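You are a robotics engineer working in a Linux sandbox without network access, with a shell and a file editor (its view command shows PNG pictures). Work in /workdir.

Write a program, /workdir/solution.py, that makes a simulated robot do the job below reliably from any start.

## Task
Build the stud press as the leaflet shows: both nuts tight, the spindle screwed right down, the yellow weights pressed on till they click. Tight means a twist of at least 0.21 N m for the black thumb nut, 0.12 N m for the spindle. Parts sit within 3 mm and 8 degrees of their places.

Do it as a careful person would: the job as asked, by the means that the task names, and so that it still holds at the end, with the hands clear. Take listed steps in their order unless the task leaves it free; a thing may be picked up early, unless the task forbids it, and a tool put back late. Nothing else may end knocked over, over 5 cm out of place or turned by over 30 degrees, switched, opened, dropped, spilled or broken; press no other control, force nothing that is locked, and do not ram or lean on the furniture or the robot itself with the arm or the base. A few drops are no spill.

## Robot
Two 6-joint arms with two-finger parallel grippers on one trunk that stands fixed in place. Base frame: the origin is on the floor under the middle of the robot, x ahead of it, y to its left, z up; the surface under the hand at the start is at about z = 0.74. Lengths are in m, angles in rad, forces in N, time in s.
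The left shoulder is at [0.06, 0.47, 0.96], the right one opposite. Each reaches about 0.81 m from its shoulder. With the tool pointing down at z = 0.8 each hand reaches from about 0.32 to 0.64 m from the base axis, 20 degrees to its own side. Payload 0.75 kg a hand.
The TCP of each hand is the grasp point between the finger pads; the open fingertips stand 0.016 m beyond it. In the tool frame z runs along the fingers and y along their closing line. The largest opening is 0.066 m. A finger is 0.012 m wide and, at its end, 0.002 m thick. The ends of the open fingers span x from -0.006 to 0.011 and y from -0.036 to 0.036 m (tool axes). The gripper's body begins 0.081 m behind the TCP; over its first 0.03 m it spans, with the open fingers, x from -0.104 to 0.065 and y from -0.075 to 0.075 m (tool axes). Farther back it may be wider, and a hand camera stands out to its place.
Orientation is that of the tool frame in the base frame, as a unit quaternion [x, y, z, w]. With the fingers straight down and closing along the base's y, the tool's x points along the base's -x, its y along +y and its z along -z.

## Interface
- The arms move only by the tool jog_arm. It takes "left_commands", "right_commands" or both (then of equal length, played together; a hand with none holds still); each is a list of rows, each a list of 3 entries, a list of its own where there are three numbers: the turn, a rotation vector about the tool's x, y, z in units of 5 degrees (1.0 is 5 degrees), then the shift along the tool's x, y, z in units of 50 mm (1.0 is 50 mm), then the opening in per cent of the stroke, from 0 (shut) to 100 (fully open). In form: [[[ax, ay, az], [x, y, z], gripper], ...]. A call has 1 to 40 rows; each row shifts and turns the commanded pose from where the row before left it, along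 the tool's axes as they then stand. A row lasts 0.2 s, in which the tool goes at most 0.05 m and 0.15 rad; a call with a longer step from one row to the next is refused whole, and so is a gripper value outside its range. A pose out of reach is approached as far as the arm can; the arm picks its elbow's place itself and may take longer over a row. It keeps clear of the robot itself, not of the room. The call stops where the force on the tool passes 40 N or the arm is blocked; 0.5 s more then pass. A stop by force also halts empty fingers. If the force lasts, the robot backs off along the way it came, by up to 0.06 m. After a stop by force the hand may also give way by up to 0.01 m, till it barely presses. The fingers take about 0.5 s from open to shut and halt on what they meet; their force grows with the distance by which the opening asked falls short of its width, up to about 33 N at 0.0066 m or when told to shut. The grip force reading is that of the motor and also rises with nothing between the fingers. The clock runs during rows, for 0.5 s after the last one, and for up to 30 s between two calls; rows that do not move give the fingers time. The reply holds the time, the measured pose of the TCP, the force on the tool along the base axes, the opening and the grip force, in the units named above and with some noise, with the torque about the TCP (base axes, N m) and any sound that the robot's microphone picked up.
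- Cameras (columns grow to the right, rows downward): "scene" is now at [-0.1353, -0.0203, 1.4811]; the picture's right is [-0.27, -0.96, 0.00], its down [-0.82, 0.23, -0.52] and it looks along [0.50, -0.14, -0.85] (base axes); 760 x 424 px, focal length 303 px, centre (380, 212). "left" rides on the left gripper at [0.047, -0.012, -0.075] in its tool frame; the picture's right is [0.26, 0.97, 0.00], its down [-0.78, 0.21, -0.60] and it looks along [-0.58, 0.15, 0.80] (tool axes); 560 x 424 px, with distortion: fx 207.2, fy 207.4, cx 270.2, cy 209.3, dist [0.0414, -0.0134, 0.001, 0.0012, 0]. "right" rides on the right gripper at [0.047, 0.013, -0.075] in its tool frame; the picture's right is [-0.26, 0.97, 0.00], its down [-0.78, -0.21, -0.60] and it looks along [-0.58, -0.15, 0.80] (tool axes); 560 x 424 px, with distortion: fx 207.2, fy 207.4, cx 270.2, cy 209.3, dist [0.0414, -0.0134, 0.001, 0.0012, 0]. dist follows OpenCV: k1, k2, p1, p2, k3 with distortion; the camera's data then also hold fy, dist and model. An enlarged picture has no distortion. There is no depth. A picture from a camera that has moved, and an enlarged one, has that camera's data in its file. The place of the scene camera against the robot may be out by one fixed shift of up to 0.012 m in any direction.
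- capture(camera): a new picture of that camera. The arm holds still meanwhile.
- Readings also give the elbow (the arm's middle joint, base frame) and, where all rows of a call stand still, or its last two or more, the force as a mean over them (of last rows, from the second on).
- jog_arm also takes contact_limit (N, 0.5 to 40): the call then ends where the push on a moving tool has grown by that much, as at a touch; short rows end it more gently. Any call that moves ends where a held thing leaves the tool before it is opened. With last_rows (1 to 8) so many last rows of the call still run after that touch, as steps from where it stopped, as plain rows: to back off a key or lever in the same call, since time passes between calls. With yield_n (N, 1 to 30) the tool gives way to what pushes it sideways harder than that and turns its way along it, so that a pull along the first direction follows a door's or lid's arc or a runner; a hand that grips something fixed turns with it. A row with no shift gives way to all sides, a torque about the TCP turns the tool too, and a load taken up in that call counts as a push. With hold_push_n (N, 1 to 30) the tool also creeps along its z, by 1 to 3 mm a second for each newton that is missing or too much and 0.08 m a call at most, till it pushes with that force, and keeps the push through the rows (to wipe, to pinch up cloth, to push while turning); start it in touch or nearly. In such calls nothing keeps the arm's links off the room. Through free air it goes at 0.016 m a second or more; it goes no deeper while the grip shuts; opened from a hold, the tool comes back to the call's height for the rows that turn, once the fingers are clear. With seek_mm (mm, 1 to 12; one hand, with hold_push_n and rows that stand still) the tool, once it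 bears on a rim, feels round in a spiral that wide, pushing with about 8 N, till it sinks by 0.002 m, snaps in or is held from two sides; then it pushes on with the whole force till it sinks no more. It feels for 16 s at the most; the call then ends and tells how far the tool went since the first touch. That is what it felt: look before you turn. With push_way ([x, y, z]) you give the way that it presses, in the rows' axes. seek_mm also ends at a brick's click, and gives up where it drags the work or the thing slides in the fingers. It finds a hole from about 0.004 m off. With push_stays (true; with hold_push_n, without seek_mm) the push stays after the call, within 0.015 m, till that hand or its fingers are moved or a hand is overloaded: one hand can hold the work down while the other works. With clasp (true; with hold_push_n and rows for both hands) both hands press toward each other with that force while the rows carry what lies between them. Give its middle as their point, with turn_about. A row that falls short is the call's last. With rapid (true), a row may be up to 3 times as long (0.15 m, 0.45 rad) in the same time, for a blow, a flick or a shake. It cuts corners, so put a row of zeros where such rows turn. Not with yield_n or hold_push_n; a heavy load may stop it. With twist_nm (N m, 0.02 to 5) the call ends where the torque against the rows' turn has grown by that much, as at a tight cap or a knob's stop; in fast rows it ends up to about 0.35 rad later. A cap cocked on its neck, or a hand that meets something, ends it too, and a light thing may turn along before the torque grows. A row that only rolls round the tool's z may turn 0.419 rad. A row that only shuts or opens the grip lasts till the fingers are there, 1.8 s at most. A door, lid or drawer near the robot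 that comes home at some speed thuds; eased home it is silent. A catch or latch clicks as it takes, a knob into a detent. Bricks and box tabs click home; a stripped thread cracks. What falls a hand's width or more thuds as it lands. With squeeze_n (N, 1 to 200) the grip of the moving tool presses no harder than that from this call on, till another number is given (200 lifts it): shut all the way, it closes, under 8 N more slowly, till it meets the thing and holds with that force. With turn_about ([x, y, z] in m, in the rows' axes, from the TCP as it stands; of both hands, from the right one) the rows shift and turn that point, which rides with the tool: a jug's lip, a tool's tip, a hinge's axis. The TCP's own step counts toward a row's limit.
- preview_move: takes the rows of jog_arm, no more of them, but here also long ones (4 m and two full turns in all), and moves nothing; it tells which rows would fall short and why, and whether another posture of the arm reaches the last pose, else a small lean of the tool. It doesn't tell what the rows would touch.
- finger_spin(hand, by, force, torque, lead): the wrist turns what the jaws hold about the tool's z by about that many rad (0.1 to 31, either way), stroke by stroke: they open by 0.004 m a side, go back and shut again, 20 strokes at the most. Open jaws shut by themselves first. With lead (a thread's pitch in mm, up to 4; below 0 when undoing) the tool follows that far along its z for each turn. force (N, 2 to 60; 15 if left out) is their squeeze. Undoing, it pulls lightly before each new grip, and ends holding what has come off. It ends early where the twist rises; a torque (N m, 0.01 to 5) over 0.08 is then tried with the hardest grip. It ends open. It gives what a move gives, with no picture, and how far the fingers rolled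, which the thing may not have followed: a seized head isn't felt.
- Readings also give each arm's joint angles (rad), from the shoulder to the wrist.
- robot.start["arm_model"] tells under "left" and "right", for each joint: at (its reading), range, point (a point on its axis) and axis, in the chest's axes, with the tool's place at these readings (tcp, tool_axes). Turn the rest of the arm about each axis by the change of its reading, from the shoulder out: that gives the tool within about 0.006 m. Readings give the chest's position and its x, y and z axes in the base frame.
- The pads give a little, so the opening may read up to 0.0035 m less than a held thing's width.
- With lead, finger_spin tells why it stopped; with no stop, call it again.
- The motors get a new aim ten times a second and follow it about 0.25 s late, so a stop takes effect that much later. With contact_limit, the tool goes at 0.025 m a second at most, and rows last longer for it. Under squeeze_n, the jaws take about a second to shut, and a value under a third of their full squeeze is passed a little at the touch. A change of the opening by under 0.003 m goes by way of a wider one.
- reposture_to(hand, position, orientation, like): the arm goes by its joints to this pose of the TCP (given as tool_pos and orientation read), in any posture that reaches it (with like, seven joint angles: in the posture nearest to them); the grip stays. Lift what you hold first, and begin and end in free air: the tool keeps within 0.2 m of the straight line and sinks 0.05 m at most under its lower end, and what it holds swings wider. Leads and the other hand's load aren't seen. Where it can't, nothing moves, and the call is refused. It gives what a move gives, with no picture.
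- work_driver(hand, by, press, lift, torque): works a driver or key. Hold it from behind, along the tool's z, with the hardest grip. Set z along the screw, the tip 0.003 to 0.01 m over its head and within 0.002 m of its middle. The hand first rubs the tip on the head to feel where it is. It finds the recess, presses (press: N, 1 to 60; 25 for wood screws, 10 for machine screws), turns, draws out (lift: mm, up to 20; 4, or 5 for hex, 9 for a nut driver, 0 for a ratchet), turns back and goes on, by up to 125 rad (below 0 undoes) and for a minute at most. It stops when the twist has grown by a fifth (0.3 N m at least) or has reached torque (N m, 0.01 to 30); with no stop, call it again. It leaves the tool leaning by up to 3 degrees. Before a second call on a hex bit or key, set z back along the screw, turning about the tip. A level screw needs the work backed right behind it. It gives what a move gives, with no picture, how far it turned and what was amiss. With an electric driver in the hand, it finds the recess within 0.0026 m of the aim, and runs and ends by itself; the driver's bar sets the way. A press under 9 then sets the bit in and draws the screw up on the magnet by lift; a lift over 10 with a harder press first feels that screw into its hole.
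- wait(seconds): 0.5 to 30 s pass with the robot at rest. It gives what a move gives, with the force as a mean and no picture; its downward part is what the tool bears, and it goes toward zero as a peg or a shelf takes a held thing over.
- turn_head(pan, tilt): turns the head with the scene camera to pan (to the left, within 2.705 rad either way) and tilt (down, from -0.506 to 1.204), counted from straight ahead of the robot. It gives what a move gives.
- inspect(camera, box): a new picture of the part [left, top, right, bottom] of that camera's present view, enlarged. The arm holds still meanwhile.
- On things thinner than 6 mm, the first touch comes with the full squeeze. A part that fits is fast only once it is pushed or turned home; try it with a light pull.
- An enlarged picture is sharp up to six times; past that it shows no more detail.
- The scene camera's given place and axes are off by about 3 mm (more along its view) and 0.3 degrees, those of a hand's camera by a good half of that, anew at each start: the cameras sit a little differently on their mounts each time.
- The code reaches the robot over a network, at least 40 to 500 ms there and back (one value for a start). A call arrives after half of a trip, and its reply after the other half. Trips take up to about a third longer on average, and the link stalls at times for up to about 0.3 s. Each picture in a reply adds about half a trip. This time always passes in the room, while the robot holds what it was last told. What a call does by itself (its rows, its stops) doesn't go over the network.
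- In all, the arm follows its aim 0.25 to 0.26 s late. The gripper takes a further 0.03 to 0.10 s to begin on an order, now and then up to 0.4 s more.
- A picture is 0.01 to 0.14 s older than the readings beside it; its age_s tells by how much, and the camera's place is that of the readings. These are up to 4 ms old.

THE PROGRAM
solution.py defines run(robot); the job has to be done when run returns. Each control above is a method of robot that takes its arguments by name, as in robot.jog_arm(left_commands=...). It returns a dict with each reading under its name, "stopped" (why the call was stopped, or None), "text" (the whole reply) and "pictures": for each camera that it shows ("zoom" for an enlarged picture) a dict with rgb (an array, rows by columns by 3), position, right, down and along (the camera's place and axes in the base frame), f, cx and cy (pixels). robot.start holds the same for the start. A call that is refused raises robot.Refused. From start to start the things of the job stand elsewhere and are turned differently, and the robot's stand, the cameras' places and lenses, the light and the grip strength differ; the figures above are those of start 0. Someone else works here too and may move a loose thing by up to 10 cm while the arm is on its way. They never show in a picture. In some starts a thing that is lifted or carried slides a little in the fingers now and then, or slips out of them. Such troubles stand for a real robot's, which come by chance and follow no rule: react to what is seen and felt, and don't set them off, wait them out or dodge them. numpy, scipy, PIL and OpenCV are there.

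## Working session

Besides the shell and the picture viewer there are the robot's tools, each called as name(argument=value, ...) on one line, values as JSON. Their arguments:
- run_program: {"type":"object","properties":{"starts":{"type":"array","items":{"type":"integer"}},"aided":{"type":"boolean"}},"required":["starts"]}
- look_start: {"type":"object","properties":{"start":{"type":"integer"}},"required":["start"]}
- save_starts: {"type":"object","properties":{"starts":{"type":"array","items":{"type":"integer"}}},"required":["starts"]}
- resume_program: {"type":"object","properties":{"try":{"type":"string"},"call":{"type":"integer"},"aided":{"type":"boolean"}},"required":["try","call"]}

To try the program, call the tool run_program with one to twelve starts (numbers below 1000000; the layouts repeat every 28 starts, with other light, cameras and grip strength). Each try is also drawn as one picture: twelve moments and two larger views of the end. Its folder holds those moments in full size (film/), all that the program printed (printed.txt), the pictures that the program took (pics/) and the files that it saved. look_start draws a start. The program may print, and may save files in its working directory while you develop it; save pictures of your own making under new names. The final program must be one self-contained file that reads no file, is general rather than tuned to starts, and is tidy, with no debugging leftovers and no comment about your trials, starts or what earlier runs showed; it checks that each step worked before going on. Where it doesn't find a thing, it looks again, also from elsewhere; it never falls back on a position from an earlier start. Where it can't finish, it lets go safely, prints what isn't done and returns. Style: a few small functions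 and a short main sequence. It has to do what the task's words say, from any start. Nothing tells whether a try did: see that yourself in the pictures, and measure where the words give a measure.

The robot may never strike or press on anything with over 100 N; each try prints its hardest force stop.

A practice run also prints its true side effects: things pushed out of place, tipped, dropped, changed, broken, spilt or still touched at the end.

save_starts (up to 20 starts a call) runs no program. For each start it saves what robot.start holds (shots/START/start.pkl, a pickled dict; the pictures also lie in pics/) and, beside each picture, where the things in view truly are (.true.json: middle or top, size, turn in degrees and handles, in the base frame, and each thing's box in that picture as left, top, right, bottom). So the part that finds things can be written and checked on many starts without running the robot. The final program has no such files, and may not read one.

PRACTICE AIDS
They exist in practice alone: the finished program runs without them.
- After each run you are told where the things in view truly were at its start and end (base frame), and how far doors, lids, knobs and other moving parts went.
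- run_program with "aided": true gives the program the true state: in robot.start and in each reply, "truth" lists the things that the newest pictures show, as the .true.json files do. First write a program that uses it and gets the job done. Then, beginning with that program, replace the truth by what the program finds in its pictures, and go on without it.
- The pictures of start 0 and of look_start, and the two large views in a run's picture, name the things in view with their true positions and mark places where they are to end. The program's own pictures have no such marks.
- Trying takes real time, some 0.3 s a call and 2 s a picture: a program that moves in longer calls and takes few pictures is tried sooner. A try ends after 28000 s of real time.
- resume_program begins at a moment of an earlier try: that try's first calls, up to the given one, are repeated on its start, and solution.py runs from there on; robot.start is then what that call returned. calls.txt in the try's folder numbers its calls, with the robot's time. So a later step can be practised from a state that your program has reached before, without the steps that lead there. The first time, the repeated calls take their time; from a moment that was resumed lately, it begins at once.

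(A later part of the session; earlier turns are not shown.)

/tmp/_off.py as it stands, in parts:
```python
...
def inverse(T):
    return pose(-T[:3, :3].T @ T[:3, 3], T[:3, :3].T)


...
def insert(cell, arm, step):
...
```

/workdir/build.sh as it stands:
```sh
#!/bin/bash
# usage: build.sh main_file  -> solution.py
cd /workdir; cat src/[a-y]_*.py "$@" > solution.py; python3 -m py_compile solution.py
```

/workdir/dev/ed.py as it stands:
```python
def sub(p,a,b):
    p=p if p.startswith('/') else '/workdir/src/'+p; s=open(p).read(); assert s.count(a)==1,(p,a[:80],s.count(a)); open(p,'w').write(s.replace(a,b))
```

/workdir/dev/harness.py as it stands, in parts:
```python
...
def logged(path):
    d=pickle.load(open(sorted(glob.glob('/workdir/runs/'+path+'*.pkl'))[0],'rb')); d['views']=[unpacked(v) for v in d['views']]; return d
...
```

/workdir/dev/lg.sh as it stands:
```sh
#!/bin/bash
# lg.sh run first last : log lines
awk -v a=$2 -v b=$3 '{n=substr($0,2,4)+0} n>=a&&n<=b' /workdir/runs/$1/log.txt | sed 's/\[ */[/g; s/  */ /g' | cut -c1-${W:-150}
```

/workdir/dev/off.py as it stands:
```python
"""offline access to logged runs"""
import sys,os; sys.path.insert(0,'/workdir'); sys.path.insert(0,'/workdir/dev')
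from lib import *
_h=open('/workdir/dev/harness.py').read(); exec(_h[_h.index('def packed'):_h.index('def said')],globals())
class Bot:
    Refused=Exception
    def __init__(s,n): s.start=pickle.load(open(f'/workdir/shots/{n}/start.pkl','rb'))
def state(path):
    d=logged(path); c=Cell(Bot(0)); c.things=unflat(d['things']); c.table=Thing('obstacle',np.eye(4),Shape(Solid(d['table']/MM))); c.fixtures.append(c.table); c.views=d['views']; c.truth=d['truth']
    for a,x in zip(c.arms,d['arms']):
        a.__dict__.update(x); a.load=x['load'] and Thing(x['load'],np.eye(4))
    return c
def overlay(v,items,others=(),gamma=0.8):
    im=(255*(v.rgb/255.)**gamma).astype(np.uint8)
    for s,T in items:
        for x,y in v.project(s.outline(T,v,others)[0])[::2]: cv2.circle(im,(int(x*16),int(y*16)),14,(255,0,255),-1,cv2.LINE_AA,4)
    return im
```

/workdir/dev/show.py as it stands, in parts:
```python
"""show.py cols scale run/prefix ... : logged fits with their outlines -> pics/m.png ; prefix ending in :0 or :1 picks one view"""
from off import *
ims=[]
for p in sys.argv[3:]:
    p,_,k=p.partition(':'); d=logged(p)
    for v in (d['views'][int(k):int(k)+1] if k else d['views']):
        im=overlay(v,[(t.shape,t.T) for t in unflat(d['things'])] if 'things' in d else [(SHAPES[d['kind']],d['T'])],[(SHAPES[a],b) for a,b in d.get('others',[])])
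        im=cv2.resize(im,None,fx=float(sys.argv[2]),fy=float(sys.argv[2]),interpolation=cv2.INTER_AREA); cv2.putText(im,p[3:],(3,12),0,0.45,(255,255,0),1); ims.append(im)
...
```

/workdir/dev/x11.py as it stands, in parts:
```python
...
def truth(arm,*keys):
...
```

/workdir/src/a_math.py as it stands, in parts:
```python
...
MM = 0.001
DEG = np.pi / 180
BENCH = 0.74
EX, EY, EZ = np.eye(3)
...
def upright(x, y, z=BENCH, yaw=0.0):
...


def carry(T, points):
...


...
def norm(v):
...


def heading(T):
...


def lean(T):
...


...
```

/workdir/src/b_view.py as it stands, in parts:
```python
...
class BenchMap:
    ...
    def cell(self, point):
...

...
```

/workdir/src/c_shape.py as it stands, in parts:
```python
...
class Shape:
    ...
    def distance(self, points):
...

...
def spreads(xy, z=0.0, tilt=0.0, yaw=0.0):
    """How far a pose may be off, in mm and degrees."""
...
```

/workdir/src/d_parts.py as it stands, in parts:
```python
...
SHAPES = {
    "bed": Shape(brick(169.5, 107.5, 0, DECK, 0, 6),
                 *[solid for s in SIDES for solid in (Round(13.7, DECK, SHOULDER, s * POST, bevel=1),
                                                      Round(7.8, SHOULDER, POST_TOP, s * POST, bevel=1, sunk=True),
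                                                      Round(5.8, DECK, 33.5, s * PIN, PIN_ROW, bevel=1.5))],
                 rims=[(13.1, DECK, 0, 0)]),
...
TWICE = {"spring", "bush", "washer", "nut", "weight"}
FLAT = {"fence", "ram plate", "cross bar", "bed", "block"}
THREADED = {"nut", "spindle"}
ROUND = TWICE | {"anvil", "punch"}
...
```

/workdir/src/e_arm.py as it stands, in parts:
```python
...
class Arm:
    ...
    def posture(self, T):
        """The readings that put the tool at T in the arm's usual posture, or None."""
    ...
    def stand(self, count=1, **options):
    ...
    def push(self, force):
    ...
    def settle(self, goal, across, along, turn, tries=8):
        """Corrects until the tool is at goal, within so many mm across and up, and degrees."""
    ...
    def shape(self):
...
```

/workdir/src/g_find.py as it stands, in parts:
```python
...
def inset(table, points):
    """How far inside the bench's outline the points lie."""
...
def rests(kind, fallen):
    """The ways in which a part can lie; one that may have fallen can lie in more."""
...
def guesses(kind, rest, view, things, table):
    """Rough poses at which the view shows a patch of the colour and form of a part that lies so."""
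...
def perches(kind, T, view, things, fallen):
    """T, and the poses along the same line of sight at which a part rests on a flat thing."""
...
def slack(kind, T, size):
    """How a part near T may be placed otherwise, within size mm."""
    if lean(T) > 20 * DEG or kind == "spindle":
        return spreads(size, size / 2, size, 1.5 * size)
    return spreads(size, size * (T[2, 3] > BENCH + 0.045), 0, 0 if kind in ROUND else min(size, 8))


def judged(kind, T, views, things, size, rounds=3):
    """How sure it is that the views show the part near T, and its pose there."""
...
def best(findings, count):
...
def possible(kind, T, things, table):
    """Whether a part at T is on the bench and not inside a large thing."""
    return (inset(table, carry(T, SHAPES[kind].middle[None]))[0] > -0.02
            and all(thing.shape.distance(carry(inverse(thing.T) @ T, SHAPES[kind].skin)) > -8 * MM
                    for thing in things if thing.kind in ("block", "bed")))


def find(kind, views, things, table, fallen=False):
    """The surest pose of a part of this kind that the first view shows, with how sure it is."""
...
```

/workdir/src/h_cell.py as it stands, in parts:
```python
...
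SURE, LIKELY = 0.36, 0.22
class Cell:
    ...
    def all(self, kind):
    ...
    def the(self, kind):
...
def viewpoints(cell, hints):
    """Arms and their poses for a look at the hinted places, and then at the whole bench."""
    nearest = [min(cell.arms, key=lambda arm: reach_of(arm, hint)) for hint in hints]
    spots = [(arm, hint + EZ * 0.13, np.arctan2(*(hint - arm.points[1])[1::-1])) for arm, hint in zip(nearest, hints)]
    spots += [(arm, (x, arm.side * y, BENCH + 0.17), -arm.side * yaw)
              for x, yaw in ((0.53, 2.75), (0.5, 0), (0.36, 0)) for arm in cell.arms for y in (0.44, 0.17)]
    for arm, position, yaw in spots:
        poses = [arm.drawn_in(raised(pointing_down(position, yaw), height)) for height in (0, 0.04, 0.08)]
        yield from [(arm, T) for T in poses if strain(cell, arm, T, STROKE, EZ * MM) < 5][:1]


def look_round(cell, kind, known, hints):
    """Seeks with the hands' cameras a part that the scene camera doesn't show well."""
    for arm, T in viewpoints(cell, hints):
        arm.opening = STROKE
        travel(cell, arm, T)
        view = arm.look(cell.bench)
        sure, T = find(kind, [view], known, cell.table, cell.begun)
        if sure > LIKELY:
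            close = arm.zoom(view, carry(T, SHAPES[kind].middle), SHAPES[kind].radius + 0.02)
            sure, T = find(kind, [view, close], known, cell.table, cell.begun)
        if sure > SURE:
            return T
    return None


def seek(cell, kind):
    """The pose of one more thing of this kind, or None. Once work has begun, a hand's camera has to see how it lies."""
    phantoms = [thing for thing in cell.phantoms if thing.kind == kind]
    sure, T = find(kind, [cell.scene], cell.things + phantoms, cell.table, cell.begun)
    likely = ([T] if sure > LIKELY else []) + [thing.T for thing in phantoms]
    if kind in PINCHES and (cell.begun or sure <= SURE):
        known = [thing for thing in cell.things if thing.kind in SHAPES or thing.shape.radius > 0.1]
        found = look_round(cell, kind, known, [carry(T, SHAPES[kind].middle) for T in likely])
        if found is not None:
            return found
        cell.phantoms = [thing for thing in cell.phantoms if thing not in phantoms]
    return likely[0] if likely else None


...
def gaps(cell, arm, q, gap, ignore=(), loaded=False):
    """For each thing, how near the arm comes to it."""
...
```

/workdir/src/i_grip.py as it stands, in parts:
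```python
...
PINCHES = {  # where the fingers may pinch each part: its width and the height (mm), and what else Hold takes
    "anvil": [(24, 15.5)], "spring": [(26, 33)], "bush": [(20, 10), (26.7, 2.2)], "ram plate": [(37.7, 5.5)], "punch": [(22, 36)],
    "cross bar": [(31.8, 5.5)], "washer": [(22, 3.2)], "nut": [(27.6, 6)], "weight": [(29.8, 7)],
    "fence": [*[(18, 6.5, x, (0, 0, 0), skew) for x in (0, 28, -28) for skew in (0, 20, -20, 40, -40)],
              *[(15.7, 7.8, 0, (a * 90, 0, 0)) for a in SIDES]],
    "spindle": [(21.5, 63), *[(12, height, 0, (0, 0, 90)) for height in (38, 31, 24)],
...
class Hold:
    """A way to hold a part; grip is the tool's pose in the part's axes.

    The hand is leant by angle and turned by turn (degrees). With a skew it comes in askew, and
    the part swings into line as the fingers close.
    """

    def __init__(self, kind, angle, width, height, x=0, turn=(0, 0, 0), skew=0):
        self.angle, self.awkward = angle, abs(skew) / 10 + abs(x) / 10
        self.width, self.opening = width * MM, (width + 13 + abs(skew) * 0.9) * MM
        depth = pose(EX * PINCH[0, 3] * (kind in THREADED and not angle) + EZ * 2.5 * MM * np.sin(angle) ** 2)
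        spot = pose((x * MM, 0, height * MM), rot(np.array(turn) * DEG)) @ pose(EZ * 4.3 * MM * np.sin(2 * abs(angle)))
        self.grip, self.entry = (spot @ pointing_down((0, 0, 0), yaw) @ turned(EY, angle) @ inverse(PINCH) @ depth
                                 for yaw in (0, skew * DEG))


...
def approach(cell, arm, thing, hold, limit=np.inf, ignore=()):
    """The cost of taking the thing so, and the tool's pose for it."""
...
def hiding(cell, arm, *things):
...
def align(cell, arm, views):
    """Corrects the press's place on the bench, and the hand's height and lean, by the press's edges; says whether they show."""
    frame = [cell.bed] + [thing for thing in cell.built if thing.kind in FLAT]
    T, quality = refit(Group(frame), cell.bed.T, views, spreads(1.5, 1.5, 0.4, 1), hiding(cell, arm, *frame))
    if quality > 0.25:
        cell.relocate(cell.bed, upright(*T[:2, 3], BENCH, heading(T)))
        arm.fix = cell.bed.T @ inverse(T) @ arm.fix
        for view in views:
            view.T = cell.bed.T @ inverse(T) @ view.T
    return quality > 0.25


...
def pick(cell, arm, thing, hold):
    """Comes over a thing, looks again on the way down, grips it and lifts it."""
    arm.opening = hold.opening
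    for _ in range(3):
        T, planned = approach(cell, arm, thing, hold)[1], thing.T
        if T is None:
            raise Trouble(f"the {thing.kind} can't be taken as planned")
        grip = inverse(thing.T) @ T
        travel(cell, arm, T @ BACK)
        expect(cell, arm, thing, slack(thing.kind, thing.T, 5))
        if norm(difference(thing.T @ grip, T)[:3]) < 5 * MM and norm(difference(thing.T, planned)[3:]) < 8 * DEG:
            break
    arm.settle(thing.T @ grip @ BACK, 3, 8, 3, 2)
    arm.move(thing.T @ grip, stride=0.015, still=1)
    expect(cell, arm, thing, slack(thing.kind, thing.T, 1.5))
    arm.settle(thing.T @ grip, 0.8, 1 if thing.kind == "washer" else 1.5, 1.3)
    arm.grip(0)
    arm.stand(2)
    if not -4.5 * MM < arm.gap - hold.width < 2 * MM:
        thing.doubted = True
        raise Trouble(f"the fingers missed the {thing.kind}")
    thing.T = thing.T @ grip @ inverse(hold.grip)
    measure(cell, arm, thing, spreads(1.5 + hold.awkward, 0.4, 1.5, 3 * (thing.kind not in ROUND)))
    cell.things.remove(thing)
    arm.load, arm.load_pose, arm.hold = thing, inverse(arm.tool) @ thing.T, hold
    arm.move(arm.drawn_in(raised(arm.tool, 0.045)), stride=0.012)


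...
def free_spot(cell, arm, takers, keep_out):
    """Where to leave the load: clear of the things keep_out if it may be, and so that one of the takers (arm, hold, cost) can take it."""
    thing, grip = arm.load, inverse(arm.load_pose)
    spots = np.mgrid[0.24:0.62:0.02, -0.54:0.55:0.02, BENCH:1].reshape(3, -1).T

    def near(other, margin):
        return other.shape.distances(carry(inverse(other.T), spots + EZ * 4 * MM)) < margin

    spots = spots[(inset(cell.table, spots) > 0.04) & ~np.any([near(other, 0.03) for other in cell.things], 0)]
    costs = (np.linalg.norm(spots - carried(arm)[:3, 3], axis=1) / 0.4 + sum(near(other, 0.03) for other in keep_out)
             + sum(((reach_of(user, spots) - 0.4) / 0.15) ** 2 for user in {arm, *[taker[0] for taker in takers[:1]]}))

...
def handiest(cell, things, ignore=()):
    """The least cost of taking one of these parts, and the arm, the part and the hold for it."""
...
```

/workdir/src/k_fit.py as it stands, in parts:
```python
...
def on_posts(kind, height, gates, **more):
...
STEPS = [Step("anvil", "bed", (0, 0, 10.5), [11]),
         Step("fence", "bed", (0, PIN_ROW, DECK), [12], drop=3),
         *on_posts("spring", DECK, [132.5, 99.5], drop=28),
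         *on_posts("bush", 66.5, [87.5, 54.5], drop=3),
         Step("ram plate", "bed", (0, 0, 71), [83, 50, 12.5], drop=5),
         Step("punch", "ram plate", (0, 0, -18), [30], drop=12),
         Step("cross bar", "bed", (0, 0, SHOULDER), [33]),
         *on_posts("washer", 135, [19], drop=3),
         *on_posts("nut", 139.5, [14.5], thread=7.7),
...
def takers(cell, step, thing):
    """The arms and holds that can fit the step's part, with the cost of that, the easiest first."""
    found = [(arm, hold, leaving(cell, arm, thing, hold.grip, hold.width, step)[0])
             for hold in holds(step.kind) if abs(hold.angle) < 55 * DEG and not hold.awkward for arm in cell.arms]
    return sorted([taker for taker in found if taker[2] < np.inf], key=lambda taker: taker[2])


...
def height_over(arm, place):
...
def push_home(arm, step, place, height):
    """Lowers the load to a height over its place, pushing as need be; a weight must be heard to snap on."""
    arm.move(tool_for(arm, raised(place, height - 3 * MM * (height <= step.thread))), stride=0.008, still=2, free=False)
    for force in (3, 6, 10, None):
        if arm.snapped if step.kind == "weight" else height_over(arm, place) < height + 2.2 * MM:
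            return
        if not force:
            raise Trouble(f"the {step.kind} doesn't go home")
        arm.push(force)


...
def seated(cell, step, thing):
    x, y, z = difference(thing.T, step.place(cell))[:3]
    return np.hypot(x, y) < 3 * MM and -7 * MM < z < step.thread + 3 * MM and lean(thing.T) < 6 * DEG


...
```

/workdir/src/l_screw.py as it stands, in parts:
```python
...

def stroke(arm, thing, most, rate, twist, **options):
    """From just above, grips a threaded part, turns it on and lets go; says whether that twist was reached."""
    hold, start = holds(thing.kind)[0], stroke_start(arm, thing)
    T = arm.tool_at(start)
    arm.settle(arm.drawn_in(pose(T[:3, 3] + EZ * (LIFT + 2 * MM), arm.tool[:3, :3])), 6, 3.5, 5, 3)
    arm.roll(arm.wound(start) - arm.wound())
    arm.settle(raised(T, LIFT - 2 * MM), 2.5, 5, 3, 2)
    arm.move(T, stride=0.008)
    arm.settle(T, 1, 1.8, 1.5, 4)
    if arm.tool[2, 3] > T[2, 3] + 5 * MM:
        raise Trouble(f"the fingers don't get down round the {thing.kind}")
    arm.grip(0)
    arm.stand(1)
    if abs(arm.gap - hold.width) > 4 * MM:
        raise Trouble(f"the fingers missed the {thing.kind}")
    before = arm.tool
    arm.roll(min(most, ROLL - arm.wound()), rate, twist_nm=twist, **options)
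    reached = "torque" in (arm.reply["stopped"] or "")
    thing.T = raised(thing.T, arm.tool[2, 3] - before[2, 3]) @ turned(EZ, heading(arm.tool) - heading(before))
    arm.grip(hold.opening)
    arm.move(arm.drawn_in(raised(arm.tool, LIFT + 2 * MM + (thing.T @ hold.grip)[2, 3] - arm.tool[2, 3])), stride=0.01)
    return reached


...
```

```bash
cd /workdir && dev/lg.sh 031_start3 76 135 | grep -vE "clear_hands|follow_bed|find bed|check_load" | head -30; dev/lg.sh 031_start3 153 200 | grep -E "find|>" | head -12;  dev/lg.sh 031_start7 933 990 | grep -E "find|>|measure" | head -20; ./py dev/show.py 4 0.6 031_start3/v0055_measure:1 031_start3/v0059_measure:1 031_start3/v0136_measure:1 031_start5/v0336_measure:0 031_start7/v0177_measure:0 031_start7/v0921_measure:0 031_start7/v0921_measure:1 031_start10/v0045_measure:0
```

```text
[76 121] find punch 0.17 (array([284.7, -523.6, 740. ]), 0)
[76 121] > look_round punch [bed@[460, -3, 740] block@[512, 246, 740] cross bar@[402, 239, 740]] [[0.3 0.1 0.8]]
[78 134] find punch hand 0.47 (array([273.1, 131.2, 802.7]), 168)
[79 134] find punch hand 0.49 (array([267.4, 134.1, 805.2]), 161)
[79 134] bed bed@[460, -3, 740] -84 lacks [] clutter 5
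[79 134] > do_step step0:anvil
[79 134] > shift [ram plate@[288, 205, 740] fence@[327, -3, 740] punch@[267, 134, 805]/161]
[79 134] > pick L fence@[327, -3, 740] hold0~0w18
[82 143] measure fence [327. -3.1 740. ] lean 0.0 d [0.2 -0.1 0. ] [0. 0. 0.1] q 0.73
[85 145] measure fence [326.8 -3.1 740. ] lean 0.0 d [-0.3 0. 0. ] [0. 0. -0.1] q 0.66
[94 152] measure fence [327.1 -2. 739.8] lean 0.7 d [0.4 1.1 -0.2] [0.2 0.6 -0.1] q 0.72
[95 154] > set_down L [] [bed@[460, -3, 740] bed@[447, 5, 740] bed@[431, 14, 740]]
[108 166] measure fence [319.4 339.3 740. ] lean 0.0 d [0.2 -0. 0. ] [0. 0. -0.1] q 0.73
[108 166] > shift [ram plate@[288, 205, 740] punch@[267, 134, 805]/161]
[108 166] > pick L ram plate@[288, 205, 740] hold0~0w38
[111 171] measure ram plate [288.3 204.8 740. ] lean 0.0 d [0.2 -0. 0. ] [0. 0. -0.] q 0.78
[114 173] measure ram plate [288.2 204.8 740. ] lean 0.0 d [-0.2 -0.1 0. ] [0. 0. -0.1] q 0.73
[119 177] measure ram plate [288.4 204.1 740. ] lean 0.1 d [0.3 -0.7 0. ] [-0. -0.1 -0.4] q 0.72
[120 179] > set_down L [] [bed@[460, -3, 740] bed@[447, 5, 740] bed@[431, 14, 740]]
[133 197] measure ram plate [300.8 256.7 740. ] lean 0.0 d [1. -0.5 0. ] [0. 0. -0.3] q 0.75
[133 197] > shift [punch@[267, 134, 805]/161]
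[133 197] > pick L punch@[267, 134, 805]/161 hold-128~0w22
[153 216] > look_round punch [bed@[460, -3, 740] block@[512, 246, 740] cross bar@[402, 239, 740]] [[0.3 0.3 0.8] [0.3 0.1 0.8]]
[155 228] find punch hand 0.00 (array([512.4, 210.5, 752. ]), 0)
[157 231] find punch hand 0.00 (array([514. , 216.8, 752. ]), 0)
[159 239] find punch hand 0.00 (array([511. , 221.1, 752. ]), 0)
[161 242] find punch hand 0.19 (array([573.5, -6.7, 750.7]), 95)
[164 260] find punch hand 0.27 (array([439.8, -544.5, 790.8]), 161)
[165 260] find punch hand 0.29 (array([439.6, -543.5, 789.3]), 156)
[167 266] find punch hand 0.00 (array([511. , 221.1, 752. ]), 0)
[170 279] find punch hand 0.14 (array([694. , 416.1, 751.4]), 87)
[172 283] find punch hand 0.00 (array([509.8, 227.6, 752. ]), 0)
[175 293] find punch hand 0.15 (array([426.1, -489.7, 740. ]), 0)
[177 298] find punch hand 0.00 (array([511. , 221.1, 752. ]), 0)
[933 1176] find bed 0.21 (array([327.8, 3.4, 740. ]), 0)
[933 1176] find spindle 0.29 (array([426.9, 403.3, 743.5]), 29)
[933 1176] > look_round spindle [block@[504, 160, 740] rest@[278, -332, 740] weight@[449, -425, 740]] [[0.4 0.4 0.8] [0.5 0.3 0.7]]
[935 1200] find spindle hand 0.31 (array([515.7, 405.1, 740.2]), 4)
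[936 1200] find spindle hand 0.29 (array([519.7, 404.8, 740.5]), 4)
[938 1214] find spindle hand 0.42 (array([514.3, 341.4, 743.1]), 81)
[939 1214] find spindle hand 0.37 (array([517.3, 341.3, 740. ]), 81)
[939 1214] > do_step step13:spindle
[939 1214] > shift [spindle@[517, 341, 740]/81] [[L hold-7~0w22 0.08073] [L hold-15~0w22 0.0838] [L hold-22~0w22 0.08887]]
[939 1214] > pick L spindle@[517, 341, 740]/81 hold-82~0w12
[942 1246] measure spindle [517.3 341.8 749.1] lean 88.3 d [0.1 0.5 9.1] [7.4 -4.6 1.1] q 0.40
[945 1248] measure spindle [518. 341.5 749. ] lean 88.9 d [0.7 -0.2 -0.2] [0.6 0.2 -0.5] q 0.39
[948 1250] measure spindle [518.1 341.5 749.1] lean 88.7 d [0.1 -0. 0.1] [-0.2 0.1 -0.4] q 0.47
[954 1254] measure spindle [518.7 341.5 749.1] lean 88.5 d [0.5 -0. 0. ] [-0.3 -0. 0.1] q 0.44
[955 1256] > set_down L [[L hold-7~0w22 0.08073] [L hold-15~0w22 0.0838] [L hold-22~0w22 0.08887]] []
[968 1280] measure spindle [362.1 321.3 749.9] lean 91.1 d [0.3 1. -0.8] [-5.3 1.1 -0.3] q 0.40
[968 1280] > pick L spindle@[362, 321, 750]/91 hold-52~0w12
[971 1284] measure spindle [361.2 321.4 750.4] lean 92.2 d [-0.9 0.1 0.5] [-0.7 1.1 0.1] q 0.45
[974 1286] measure spindle [361.3 321.5 750.5] lean 90.9 d [0.2 0.1 0.1] [0.2 -1.3 -0.3] q 0.40
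[979 1289] measure spindle [361.5 320.3 750.5] lean 90.5 d [0.2 -1.1 0. ] [0. -0.4 0.7] q 0.44
```

View /workdir/pics/m.png

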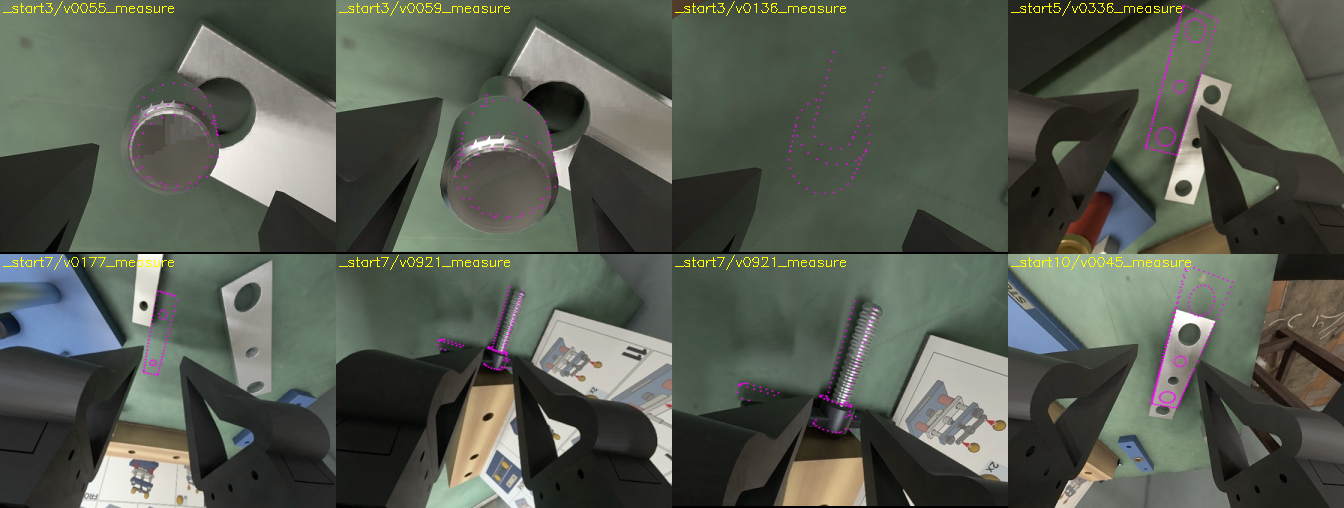

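```bash
cd /workdir && grep -n "def spreads" -A6 src/c_shape.py; grep -n "^def fit" -A42 src/c_shape.py | head -90; ls runs/031_start3 | grep -E "^s00[5-7]"
```

```text
208:def spreads(xy, z=0.0, tilt=0.0, yaw=0.0):
209-    """How far a pose may be off, in mm and degrees."""
210-    return np.diag([xy * MM, xy * MM, z * MM, tilt * DEG, tilt * DEG, yaw * DEG])
211-
212-
213-@lru_cache(maxsize=None)
214-def scatter(dimensions):
218:def fit(shape, T, views, spread, others=(), rounds=3):
219-    """The pose near T (within the columns of spread) whose edges the views show best, and how well (0 to 1)."""
220-    spread = spread[:, abs(spread).sum(0) > 0]
221-    amounts, start, quality = np.zeros(spread.shape[1]), T, 0.0
222-    for turn in range(rounds):
223-        size = 0.3 ** turn
224-        reach = size * (abs(spread[:3]).max() + abs(spread[3:]).max() * shape.radius) * 1.5
225-        edges = [e for e in (Edges(shape, T, view, others, reach) for view in views) if len(e.slopes) > 3]
226-        if not edges:
227-            return T, 0.0
228-        slopes, step = np.vstack([e.slopes for e in edges]) @ spread, np.zeros(len(amounts))
229-        for part in (1, 0.5, 0.25) if turn < 2 else ():
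230-            trials = np.vstack([step, step + size * part * scatter(len(step))])
231-            step = trials[sum(e.scores(trials @ spread.T, reach * part / 16) for e in edges).argmax()]
232-        for width in np.array([1, 0.6, 0.35, 0.25]) * max(reach / 12, 0.7 * MM):
233-            offsets, weights = np.hstack([e.nearest(spread @ step, width) for e in edges])
234-            pull = slopes.T * weights ** 2 / 4
235-            step = np.linalg.solve(pull @ slopes + np.eye(len(step)), pull @ offsets - amounts)
236-        glaring = np.hstack([e.glaring for e in edges])
237-        amounts, quality = amounts + step, float(np.where(glaring, np.maximum(weights, 0.35), weights).mean())
238-        T = nudged(start, spread @ amounts)
239-    return T, quality
240-
241-
242-def refit(shape, T, views, spread, others=()):
243-    """Like fit, but seeks farther round where the edges match only fairly."""
244-    near = fit(shape, T, views, spread, others)
245-    far = fit(shape, T, views, 3.5 * spread, others) if near[1] < 0.5 else near
246-    return fit(shape, far[0], views, spread, others) if far[1] > near[1] + 0.04 else near
s0052_survey.pkl
s0059_trouble.pkl
s0078_look_punch.pkl
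s0079_survey.pkl
```

```bash
cd /workdir && python3 - <<'E'
import sys; sys.path.insert(0,'/workdir/dev')
from ed import sub
sub('g_find.py','''    if lean(T) > 20 * DEG or kind == "spindle":
        return spreads(size, size / 2, size, 1.5 * size)
    return spreads(size, size * (T[2, 3] > BENCH + 0.045), 0, 0 if kind in ROUND else min(size, 8))''',
'''    lying = abs(T[2, 2]) < 0.94
    if kind == "spindle" or kind == "punch" and lying:
        return spreads(size, size / 2, size, 1.5 * size)
    high = carry(T, SHAPES[kind].corners)[:, 2].min() > BENCH + 0.045
    return spreads(size, size * high, 0, 0 if kind in ROUND and not lying else min(size, 8))''')
E
cat > /tmp/t.py <<'E'
from off import *
for p,fallen in (('031_start3/s0078',True),('031_start3/s0052',False)):
    c=state(p); known=[t for t in c.things if t.kind!='punch' and (t.kind in SHAPES or t.shape.radius>0.1)]; v=c.views
    print(p,c.truth['steel punch die'][0]['centre'])
    for rest in rests('punch',fallen):
        G=guesses('punch',rest,v[0],known,c.table); P=[U for T in G for U in perches('punch',T,v[0],known,fallen)]
        r=best([judged('punch',T,v,known,8) for T in P],3)
        print(round(lean(rest)/DEG),len(G),len(P),[(round(q,2),np.round(T[:3,3]/MM).tolist()) for q,T in r],[np.round(T[:3,3]/MM).tolist() for T in P if norm(T[:2,3]-(0.27,0.133))<0.03 and lean(T)<0.1])
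    T=upright(0.269,0.133,0.752); print('true',judged('punch',T,v,known,4))
E
./py /tmp/t.py 2>&1 | tail -n 22 | cut -c1-330
```

```text
031_start3/s0078 [0.265, 0.133, 0.777]
0 3 5 [(0.45, [272.0, 130.0, 740.0]), (0.42, [270.0, 132.0, 752.0]), (np.float64(0.03), [290.0, 132.0, 752.0])] [[273.0, 129.0, 752.0], [275.0, 127.0, 740.0], [289.0, 129.0, 752.0], [291.0, 127.0, 740.0], [257.0, 134.0, 752.0]]
90 30 34 [(0.36, [288.0, 164.0, 763.0]), (0.32, [272.0, 165.0, 763.0]), (np.float64(0.31), [286.0, 111.0, 751.0])] []
180 2 2 [(0.36, [278.0, 124.0, 790.0]), (np.float64(0.11), [263.0, 140.0, 802.0])] []
true (0.4219171196290188, array([[1.  , 0.  , 0.  , 0.27],
       [0.  , 1.  , 0.  , 0.13],
       [0.  , 0.  , 1.  , 0.75],
       [0.  , 0.  , 0.  , 1.  ]]))
031_start3/s0052 [0.265, 0.133, 0.777]
0 16 16 [(0.45, [270.0, 132.0, 752.0]), (np.float64(0.15), [417.0, -493.0, 740.0]), (np.float64(0.15), [403.0, -484.0, 740.0])] [[274.0, 130.0, 752.0]]
90 30 30 [(np.float64(0.26), [291.0, 180.0, 752.0]), (np.float64(0.16), [404.0, -537.0, 751.0]), (np.float64(0.16), [401.0, -583.0, 748.0])] []
true (0.45312336592043756, array([[1.  , 0.  , 0.  , 0.27],
       [0.  , 1.  , 0.  , 0.13],
       [0.  , 0.  , 1.  , 0.75],
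       [0.  , 0.  , 0.  , 1.  ]]))
```

```bash
cd /workdir && dev/lg.sh 031_start3 30 52 | head -12; sed -n '/^class Shape/,/^class Group/p' src/c_shape.py | grep -E "def |\"\"\"" | head -30
```

```text
[41 76] > survey
[52 76] bed bed@[460, -3, 740] -84 lacks [] clutter 5
[52 76] > do_step step0:anvil
[52 76] > shift [ram plate@[288, 205, 740] fence@[327, -3, 740] punch@[277, 134, 740]]
[52 76] > pick L punch@[277, 134, 740] hold0~0w22
    """A rigid thing: convex solids, and rims (diameter, height, x, y in mm) of holes in their top faces."""
    def __init__(self, *solids, rims=()):
    def filling(self):
    def halo(self):
    def around(self, T, eye):
        """Points that the eye sees just outside the outline."""
    def distances(self, points):
    def distance(self, points):
    def hides(self, T, points, eye):
    def outline(self, T, view, others=()):
        """The points of the edges that the view shows, and their directions, in base axes."""
```

```bash
cd /workdir && cat > /tmp/t.py <<'E'
from off import *
c=state('031_start3/s0078'); known=[t for t in c.things if t.kind!='punch' and (t.kind in SHAPES or t.shape.radius>0.1)]
sc=logged('031_start3/s0079')['views']; hv=logged('031_start3/v0055')['views']
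for name,v in (('hand',c.views),('hand+scene',c.views+sc),('2hand',hv),('2hand+scene',hv+sc)):
    print(name,[(round(q,2),np.round(T[:3,3]/MM).tolist()) for q,T in [judged('punch',U,v,known,4) for U in (upright(0.272,0.130,0.74),upright(0.277,0.134,0.74),upright(0.27,0.132,0.752))]])
pl=c.the('ram plate'); print(carry(inverse(pl.T),[[0.272,0.130,0.74],[0.277,0.134,0.74],[0.27,0.132,0.752]])/MM)
E
./py /tmp/t.py 2>&1 | tail -n 22 | cut -c1-330
```

```text
hand [(0.45, [272.0, 130.0, 740.0]), (0.45, [273.0, 131.0, 740.0]), (0.42, [270.0, 132.0, 752.0])]
hand+scene [(0.26, [273.0, 130.0, 740.0]), (np.float64(0.28), [276.0, 134.0, 740.0]), (0.44, [270.0, 132.0, 752.0])]
2hand [(np.float64(0.21), [275.0, 135.0, 740.0]), (np.float64(0.2), [275.0, 135.0, 740.0]), (np.float64(0.31), [271.0, 132.0, 752.0])]
2hand+scene [(np.float64(0.22), [276.0, 135.0, 740.0]), (np.float64(0.24), [276.0, 134.0, 740.0]), (np.float64(0.29), [271.0, 132.0, 752.0])]
[[-76.53  -3.2    0.  ]
 [-71.4   -7.04   0.  ]
 [-75.09  -0.76  12.  ]]
```

```bash
cd /workdir && python3 - <<'E'
import sys; sys.path.insert(0,'/workdir/dev')
from ed import sub
sub('i_grip.py','"washer": [(22, 3.2)],','"washer": [(22, -0.5), (22, 4)],')
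sub('i_grip.py','''        self.angle, self.awkward = angle, abs(skew) / 10 + abs(x) / 10
''','''        self.angle, self.shallow = angle, kind == "washer" and height > 0
        self.awkward = abs(skew) / 10 + abs(x) / 10 + self.shallow * (1 + abs(angle) / (8 * DEG))
''')
sub('i_grip.py','''    the part swings into line as the fingers close.
''','''    the part swings into line as the fingers close. In a shallow hold the fingertips touch the bench.
''')
sub('i_grip.py','''    arm.settle(thing.T @ grip, 0.8, 1 if thing.kind == "washer" else 1.5, 1.3)
''','''    arm.settle(thing.T @ grip, 0.8, 1.5, 1.3, 3 if hold.shallow else 6)
    if hold.shallow:
        arm.push(2)
''')
sub('k_fit.py','abs(hold.angle) < 55 * DEG and not hold.awkward','abs(hold.angle) < 55 * DEG and hold.awkward < 2')
sub('k_fit.py','on_posts("washer", 135, [19], drop=3)','on_posts("washer", 135, [19], drop=8)')
sub('k_fit.py','-7 * MM < z < step.thread + 3 * MM','-7 * MM < z < step.thread + 5.5 * MM')
sub('k_fit.py','''    for force in (3, 6, 10, None):
        if arm.snapped if step.kind == "weight" else height_over(arm, place) < height + 2.2 * MM:''','''    for force, margin in ((3, 2.2), (6, 3), (10, 4), (None, 5)):
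        if arm.snapped if step.kind == "weight" else height_over(arm, place) < height + margin * MM:''')
sub('h_cell.py','''    likely = ([T] if sure > LIKELY else []) + [thing.T for thing in phantoms]
''','''    likely = ([T] if sure > LIKELY else []) + [thing.T for thing in phantoms]
    hints = [carry(T, SHAPES[kind].middle) for T in likely[::1 if sure > 0.45 else -1]]
''')
sub('h_cell.py','look_round(cell, kind, known, [carry(T, SHAPES[kind].middle) for T in likely])','look_round(cell, kind, known, hints)')
sub('h_cell.py','find(kind, [view, close], known','find(kind, [view, close, cell.scene], known')
sub('h_cell.py','''    spots = [(arm, hint + EZ * 0.13, np.arctan2(*(hint - arm.points[1])[1::-1])) for arm, hint in zip(nearest, hints)]''',
'''    spots = [(arm, np.maximum(hint, -0.46) + EZ * 0.13, np.arctan2(*(hint - arm.points[1])[1::-1])) for arm, hint in zip(nearest, hints)]''')
sub('i_grip.py','-0.54:0.55:0.02','-0.46:0.55:0.02')
sub('g_find.py','''    """Whether a part at T is on the bench and not inside a large thing."""
    return (inset(table, carry(T, SHAPES[kind].middle[None]))[0] > -0.02
            and all(thing.shape.distance(carry(inverse(thing.T) @ T, SHAPES[kind].skin)) > -8 * MM
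                    for thing in things if thing.kind in ("block", "bed")))''','''    """Whether a part at T is on this kit's side of the bench and not inside a large thing."""
    middle, skin = carry(T, SHAPES[kind].middle[None]), carry(T, SHAPES[kind].skin)
    return (inset(table, middle)[0] > -0.02 and middle[0, 1] > -0.6
            and all(thing.shape.distance(carry(inverse(thing.T), skin)) > -(3 if thing.kind in PINCHES else 8) * MM
                    for thing in things if thing.kind in FLAT))''')
sub('i_grip.py','spreads(1.5, 1.5, 0.4, 1), hiding(cell, arm, *frame)','spreads(1.5, 1, 0.4, 1), hiding(cell, arm, *frame)')
sub('l_screw.py','''def stroke(arm, thing, most, rate, twist, **options):
    """From just above, grips a threaded part, turns it on and lets go; says whether that twist was reached."""''','''def stroke(arm, thing, most, rate, twist, **options):
    """From just above, grips a threaded part, turns it on and lets go; says whether that twist was reached.

    With hold_push_n the part is first pressed onto its thread.
    """''')
sub('l_screw.py','''    before = arm.tool
''','''    if options:
        arm.stand(8, **options)
    before = arm.tool
''')
E
grep -n "skin" src/c_shape.py; sed -n '/^def clearance/,/^$/p' src/c_shape.py; cat > /tmp/t.py <<'E'
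from off import *
c=state('031_start3/s0701'); w=[t for t in c.loose if t.kind=='washer']
cost,f=handiest(c,w); print(cost,f[0].name,f[2].angle/DEG,f[2].shallow); T=approach(c,*f)[1]; print(T); 
print(np.sort(gaps(c,f[0],f[0].posture(T),f[2].opening,w))[:3]/MM, c.the('rest').T[:3,3],heading(c.the('rest').T)/DEG)
print([(a.name,round(h.angle/DEG),h.shallow,round(k,2)) for a,h,k in takers(c,STEPS[10],w[0])][:8])
c=state('031_start3/s0052'); sc=c.views
known=[t for t in c.things if t.kind!='punch']; print(find('punch',sc,known,c.table))
E
./py /tmp/t.py 2>&1 | tail -n 22 | cut -c1-330
```

```text
102:        self.skin = np.vstack([self.corners] + [points[::2] for solid in solids for points in solid.edge_points])
165:    return min(shape.distance(carry(between, other.skin)), other.distance(carry(inverse(between), shape.skin)))
def clearance(shape, T, other, U):
    """The gap between two shapes, FAR at the most and below 0 where they overlap."""
    between = inverse(T) @ U
    middle = carry(between, other.middle)
    if norm(middle - middle.clip(shape.low, shape.high)) > other.radius + FAR:
        return FAR
    return min(shape.distance(carry(between, other.skin)), other.distance(carry(inverse(between), shape.skin)))

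37.01854353615591 right 7.499999999999999 True
[[-0.99  0.   -0.13  0.27]
 [ 0.    1.    0.   -0.39]
 [ 0.13  0.   -0.99  0.76]
 [ 0.    0.    0.    1.  ]]
[-0.21  4.29 25.  ] [ 0.3  -0.38  0.74] 33.75035485997578
[('left', 0, True, np.float64(0.54)), ('left', -7, True, np.float64(0.6)), ('left', 7, True, np.float64(0.64)), ('left', 0, False, np.float64(0.96)), ('right', -15, False, np.float64(0.99)), ('left', -7, False, np.float64(1.03)), ('left', 7, False, np.float64(1.05)), ('left', -15, False, np.float64(1.06))]
(0.45303052114434306, array([[1.  , 0.  , 0.  , 0.27],
       [0.  , 1.  , 0.  , 0.13],
       [0.  , 0.  , 1.  , 0.75],
       [0.  , 0.  , 0.  , 1.  ]]))
```

```bash
cd /workdir && python3 - <<'E'
import sys; sys.path.insert(0,'/workdir/dev')
from ed import sub
sub('d_parts.py','"cross bar", "bed", "block"}','"cross bar", "bed", "block", "rest"}')
E
ONLY="washer" N=11 ./py dev/virt.py 3 2>&1 | tail -n 5; ./build.sh dev/harness.py && mkdir -p old/src_032 && cp src/*.py old/src_032/
```

```text
start 3 bed(45,-1,-84): punL0>(32,32) fenL0>(34,22) ramL0>(28,26) TOWL15s0>(32,6,-29;16) nutR0>(32,-14) TOWL30s0>(33,0,-58;1) anvL22 wasR7 wasR7 | sim 408s cpu 46s []
    close: anvil/put/hand/bed 1.9, washer/fly/hand/cross bar -3.0
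```

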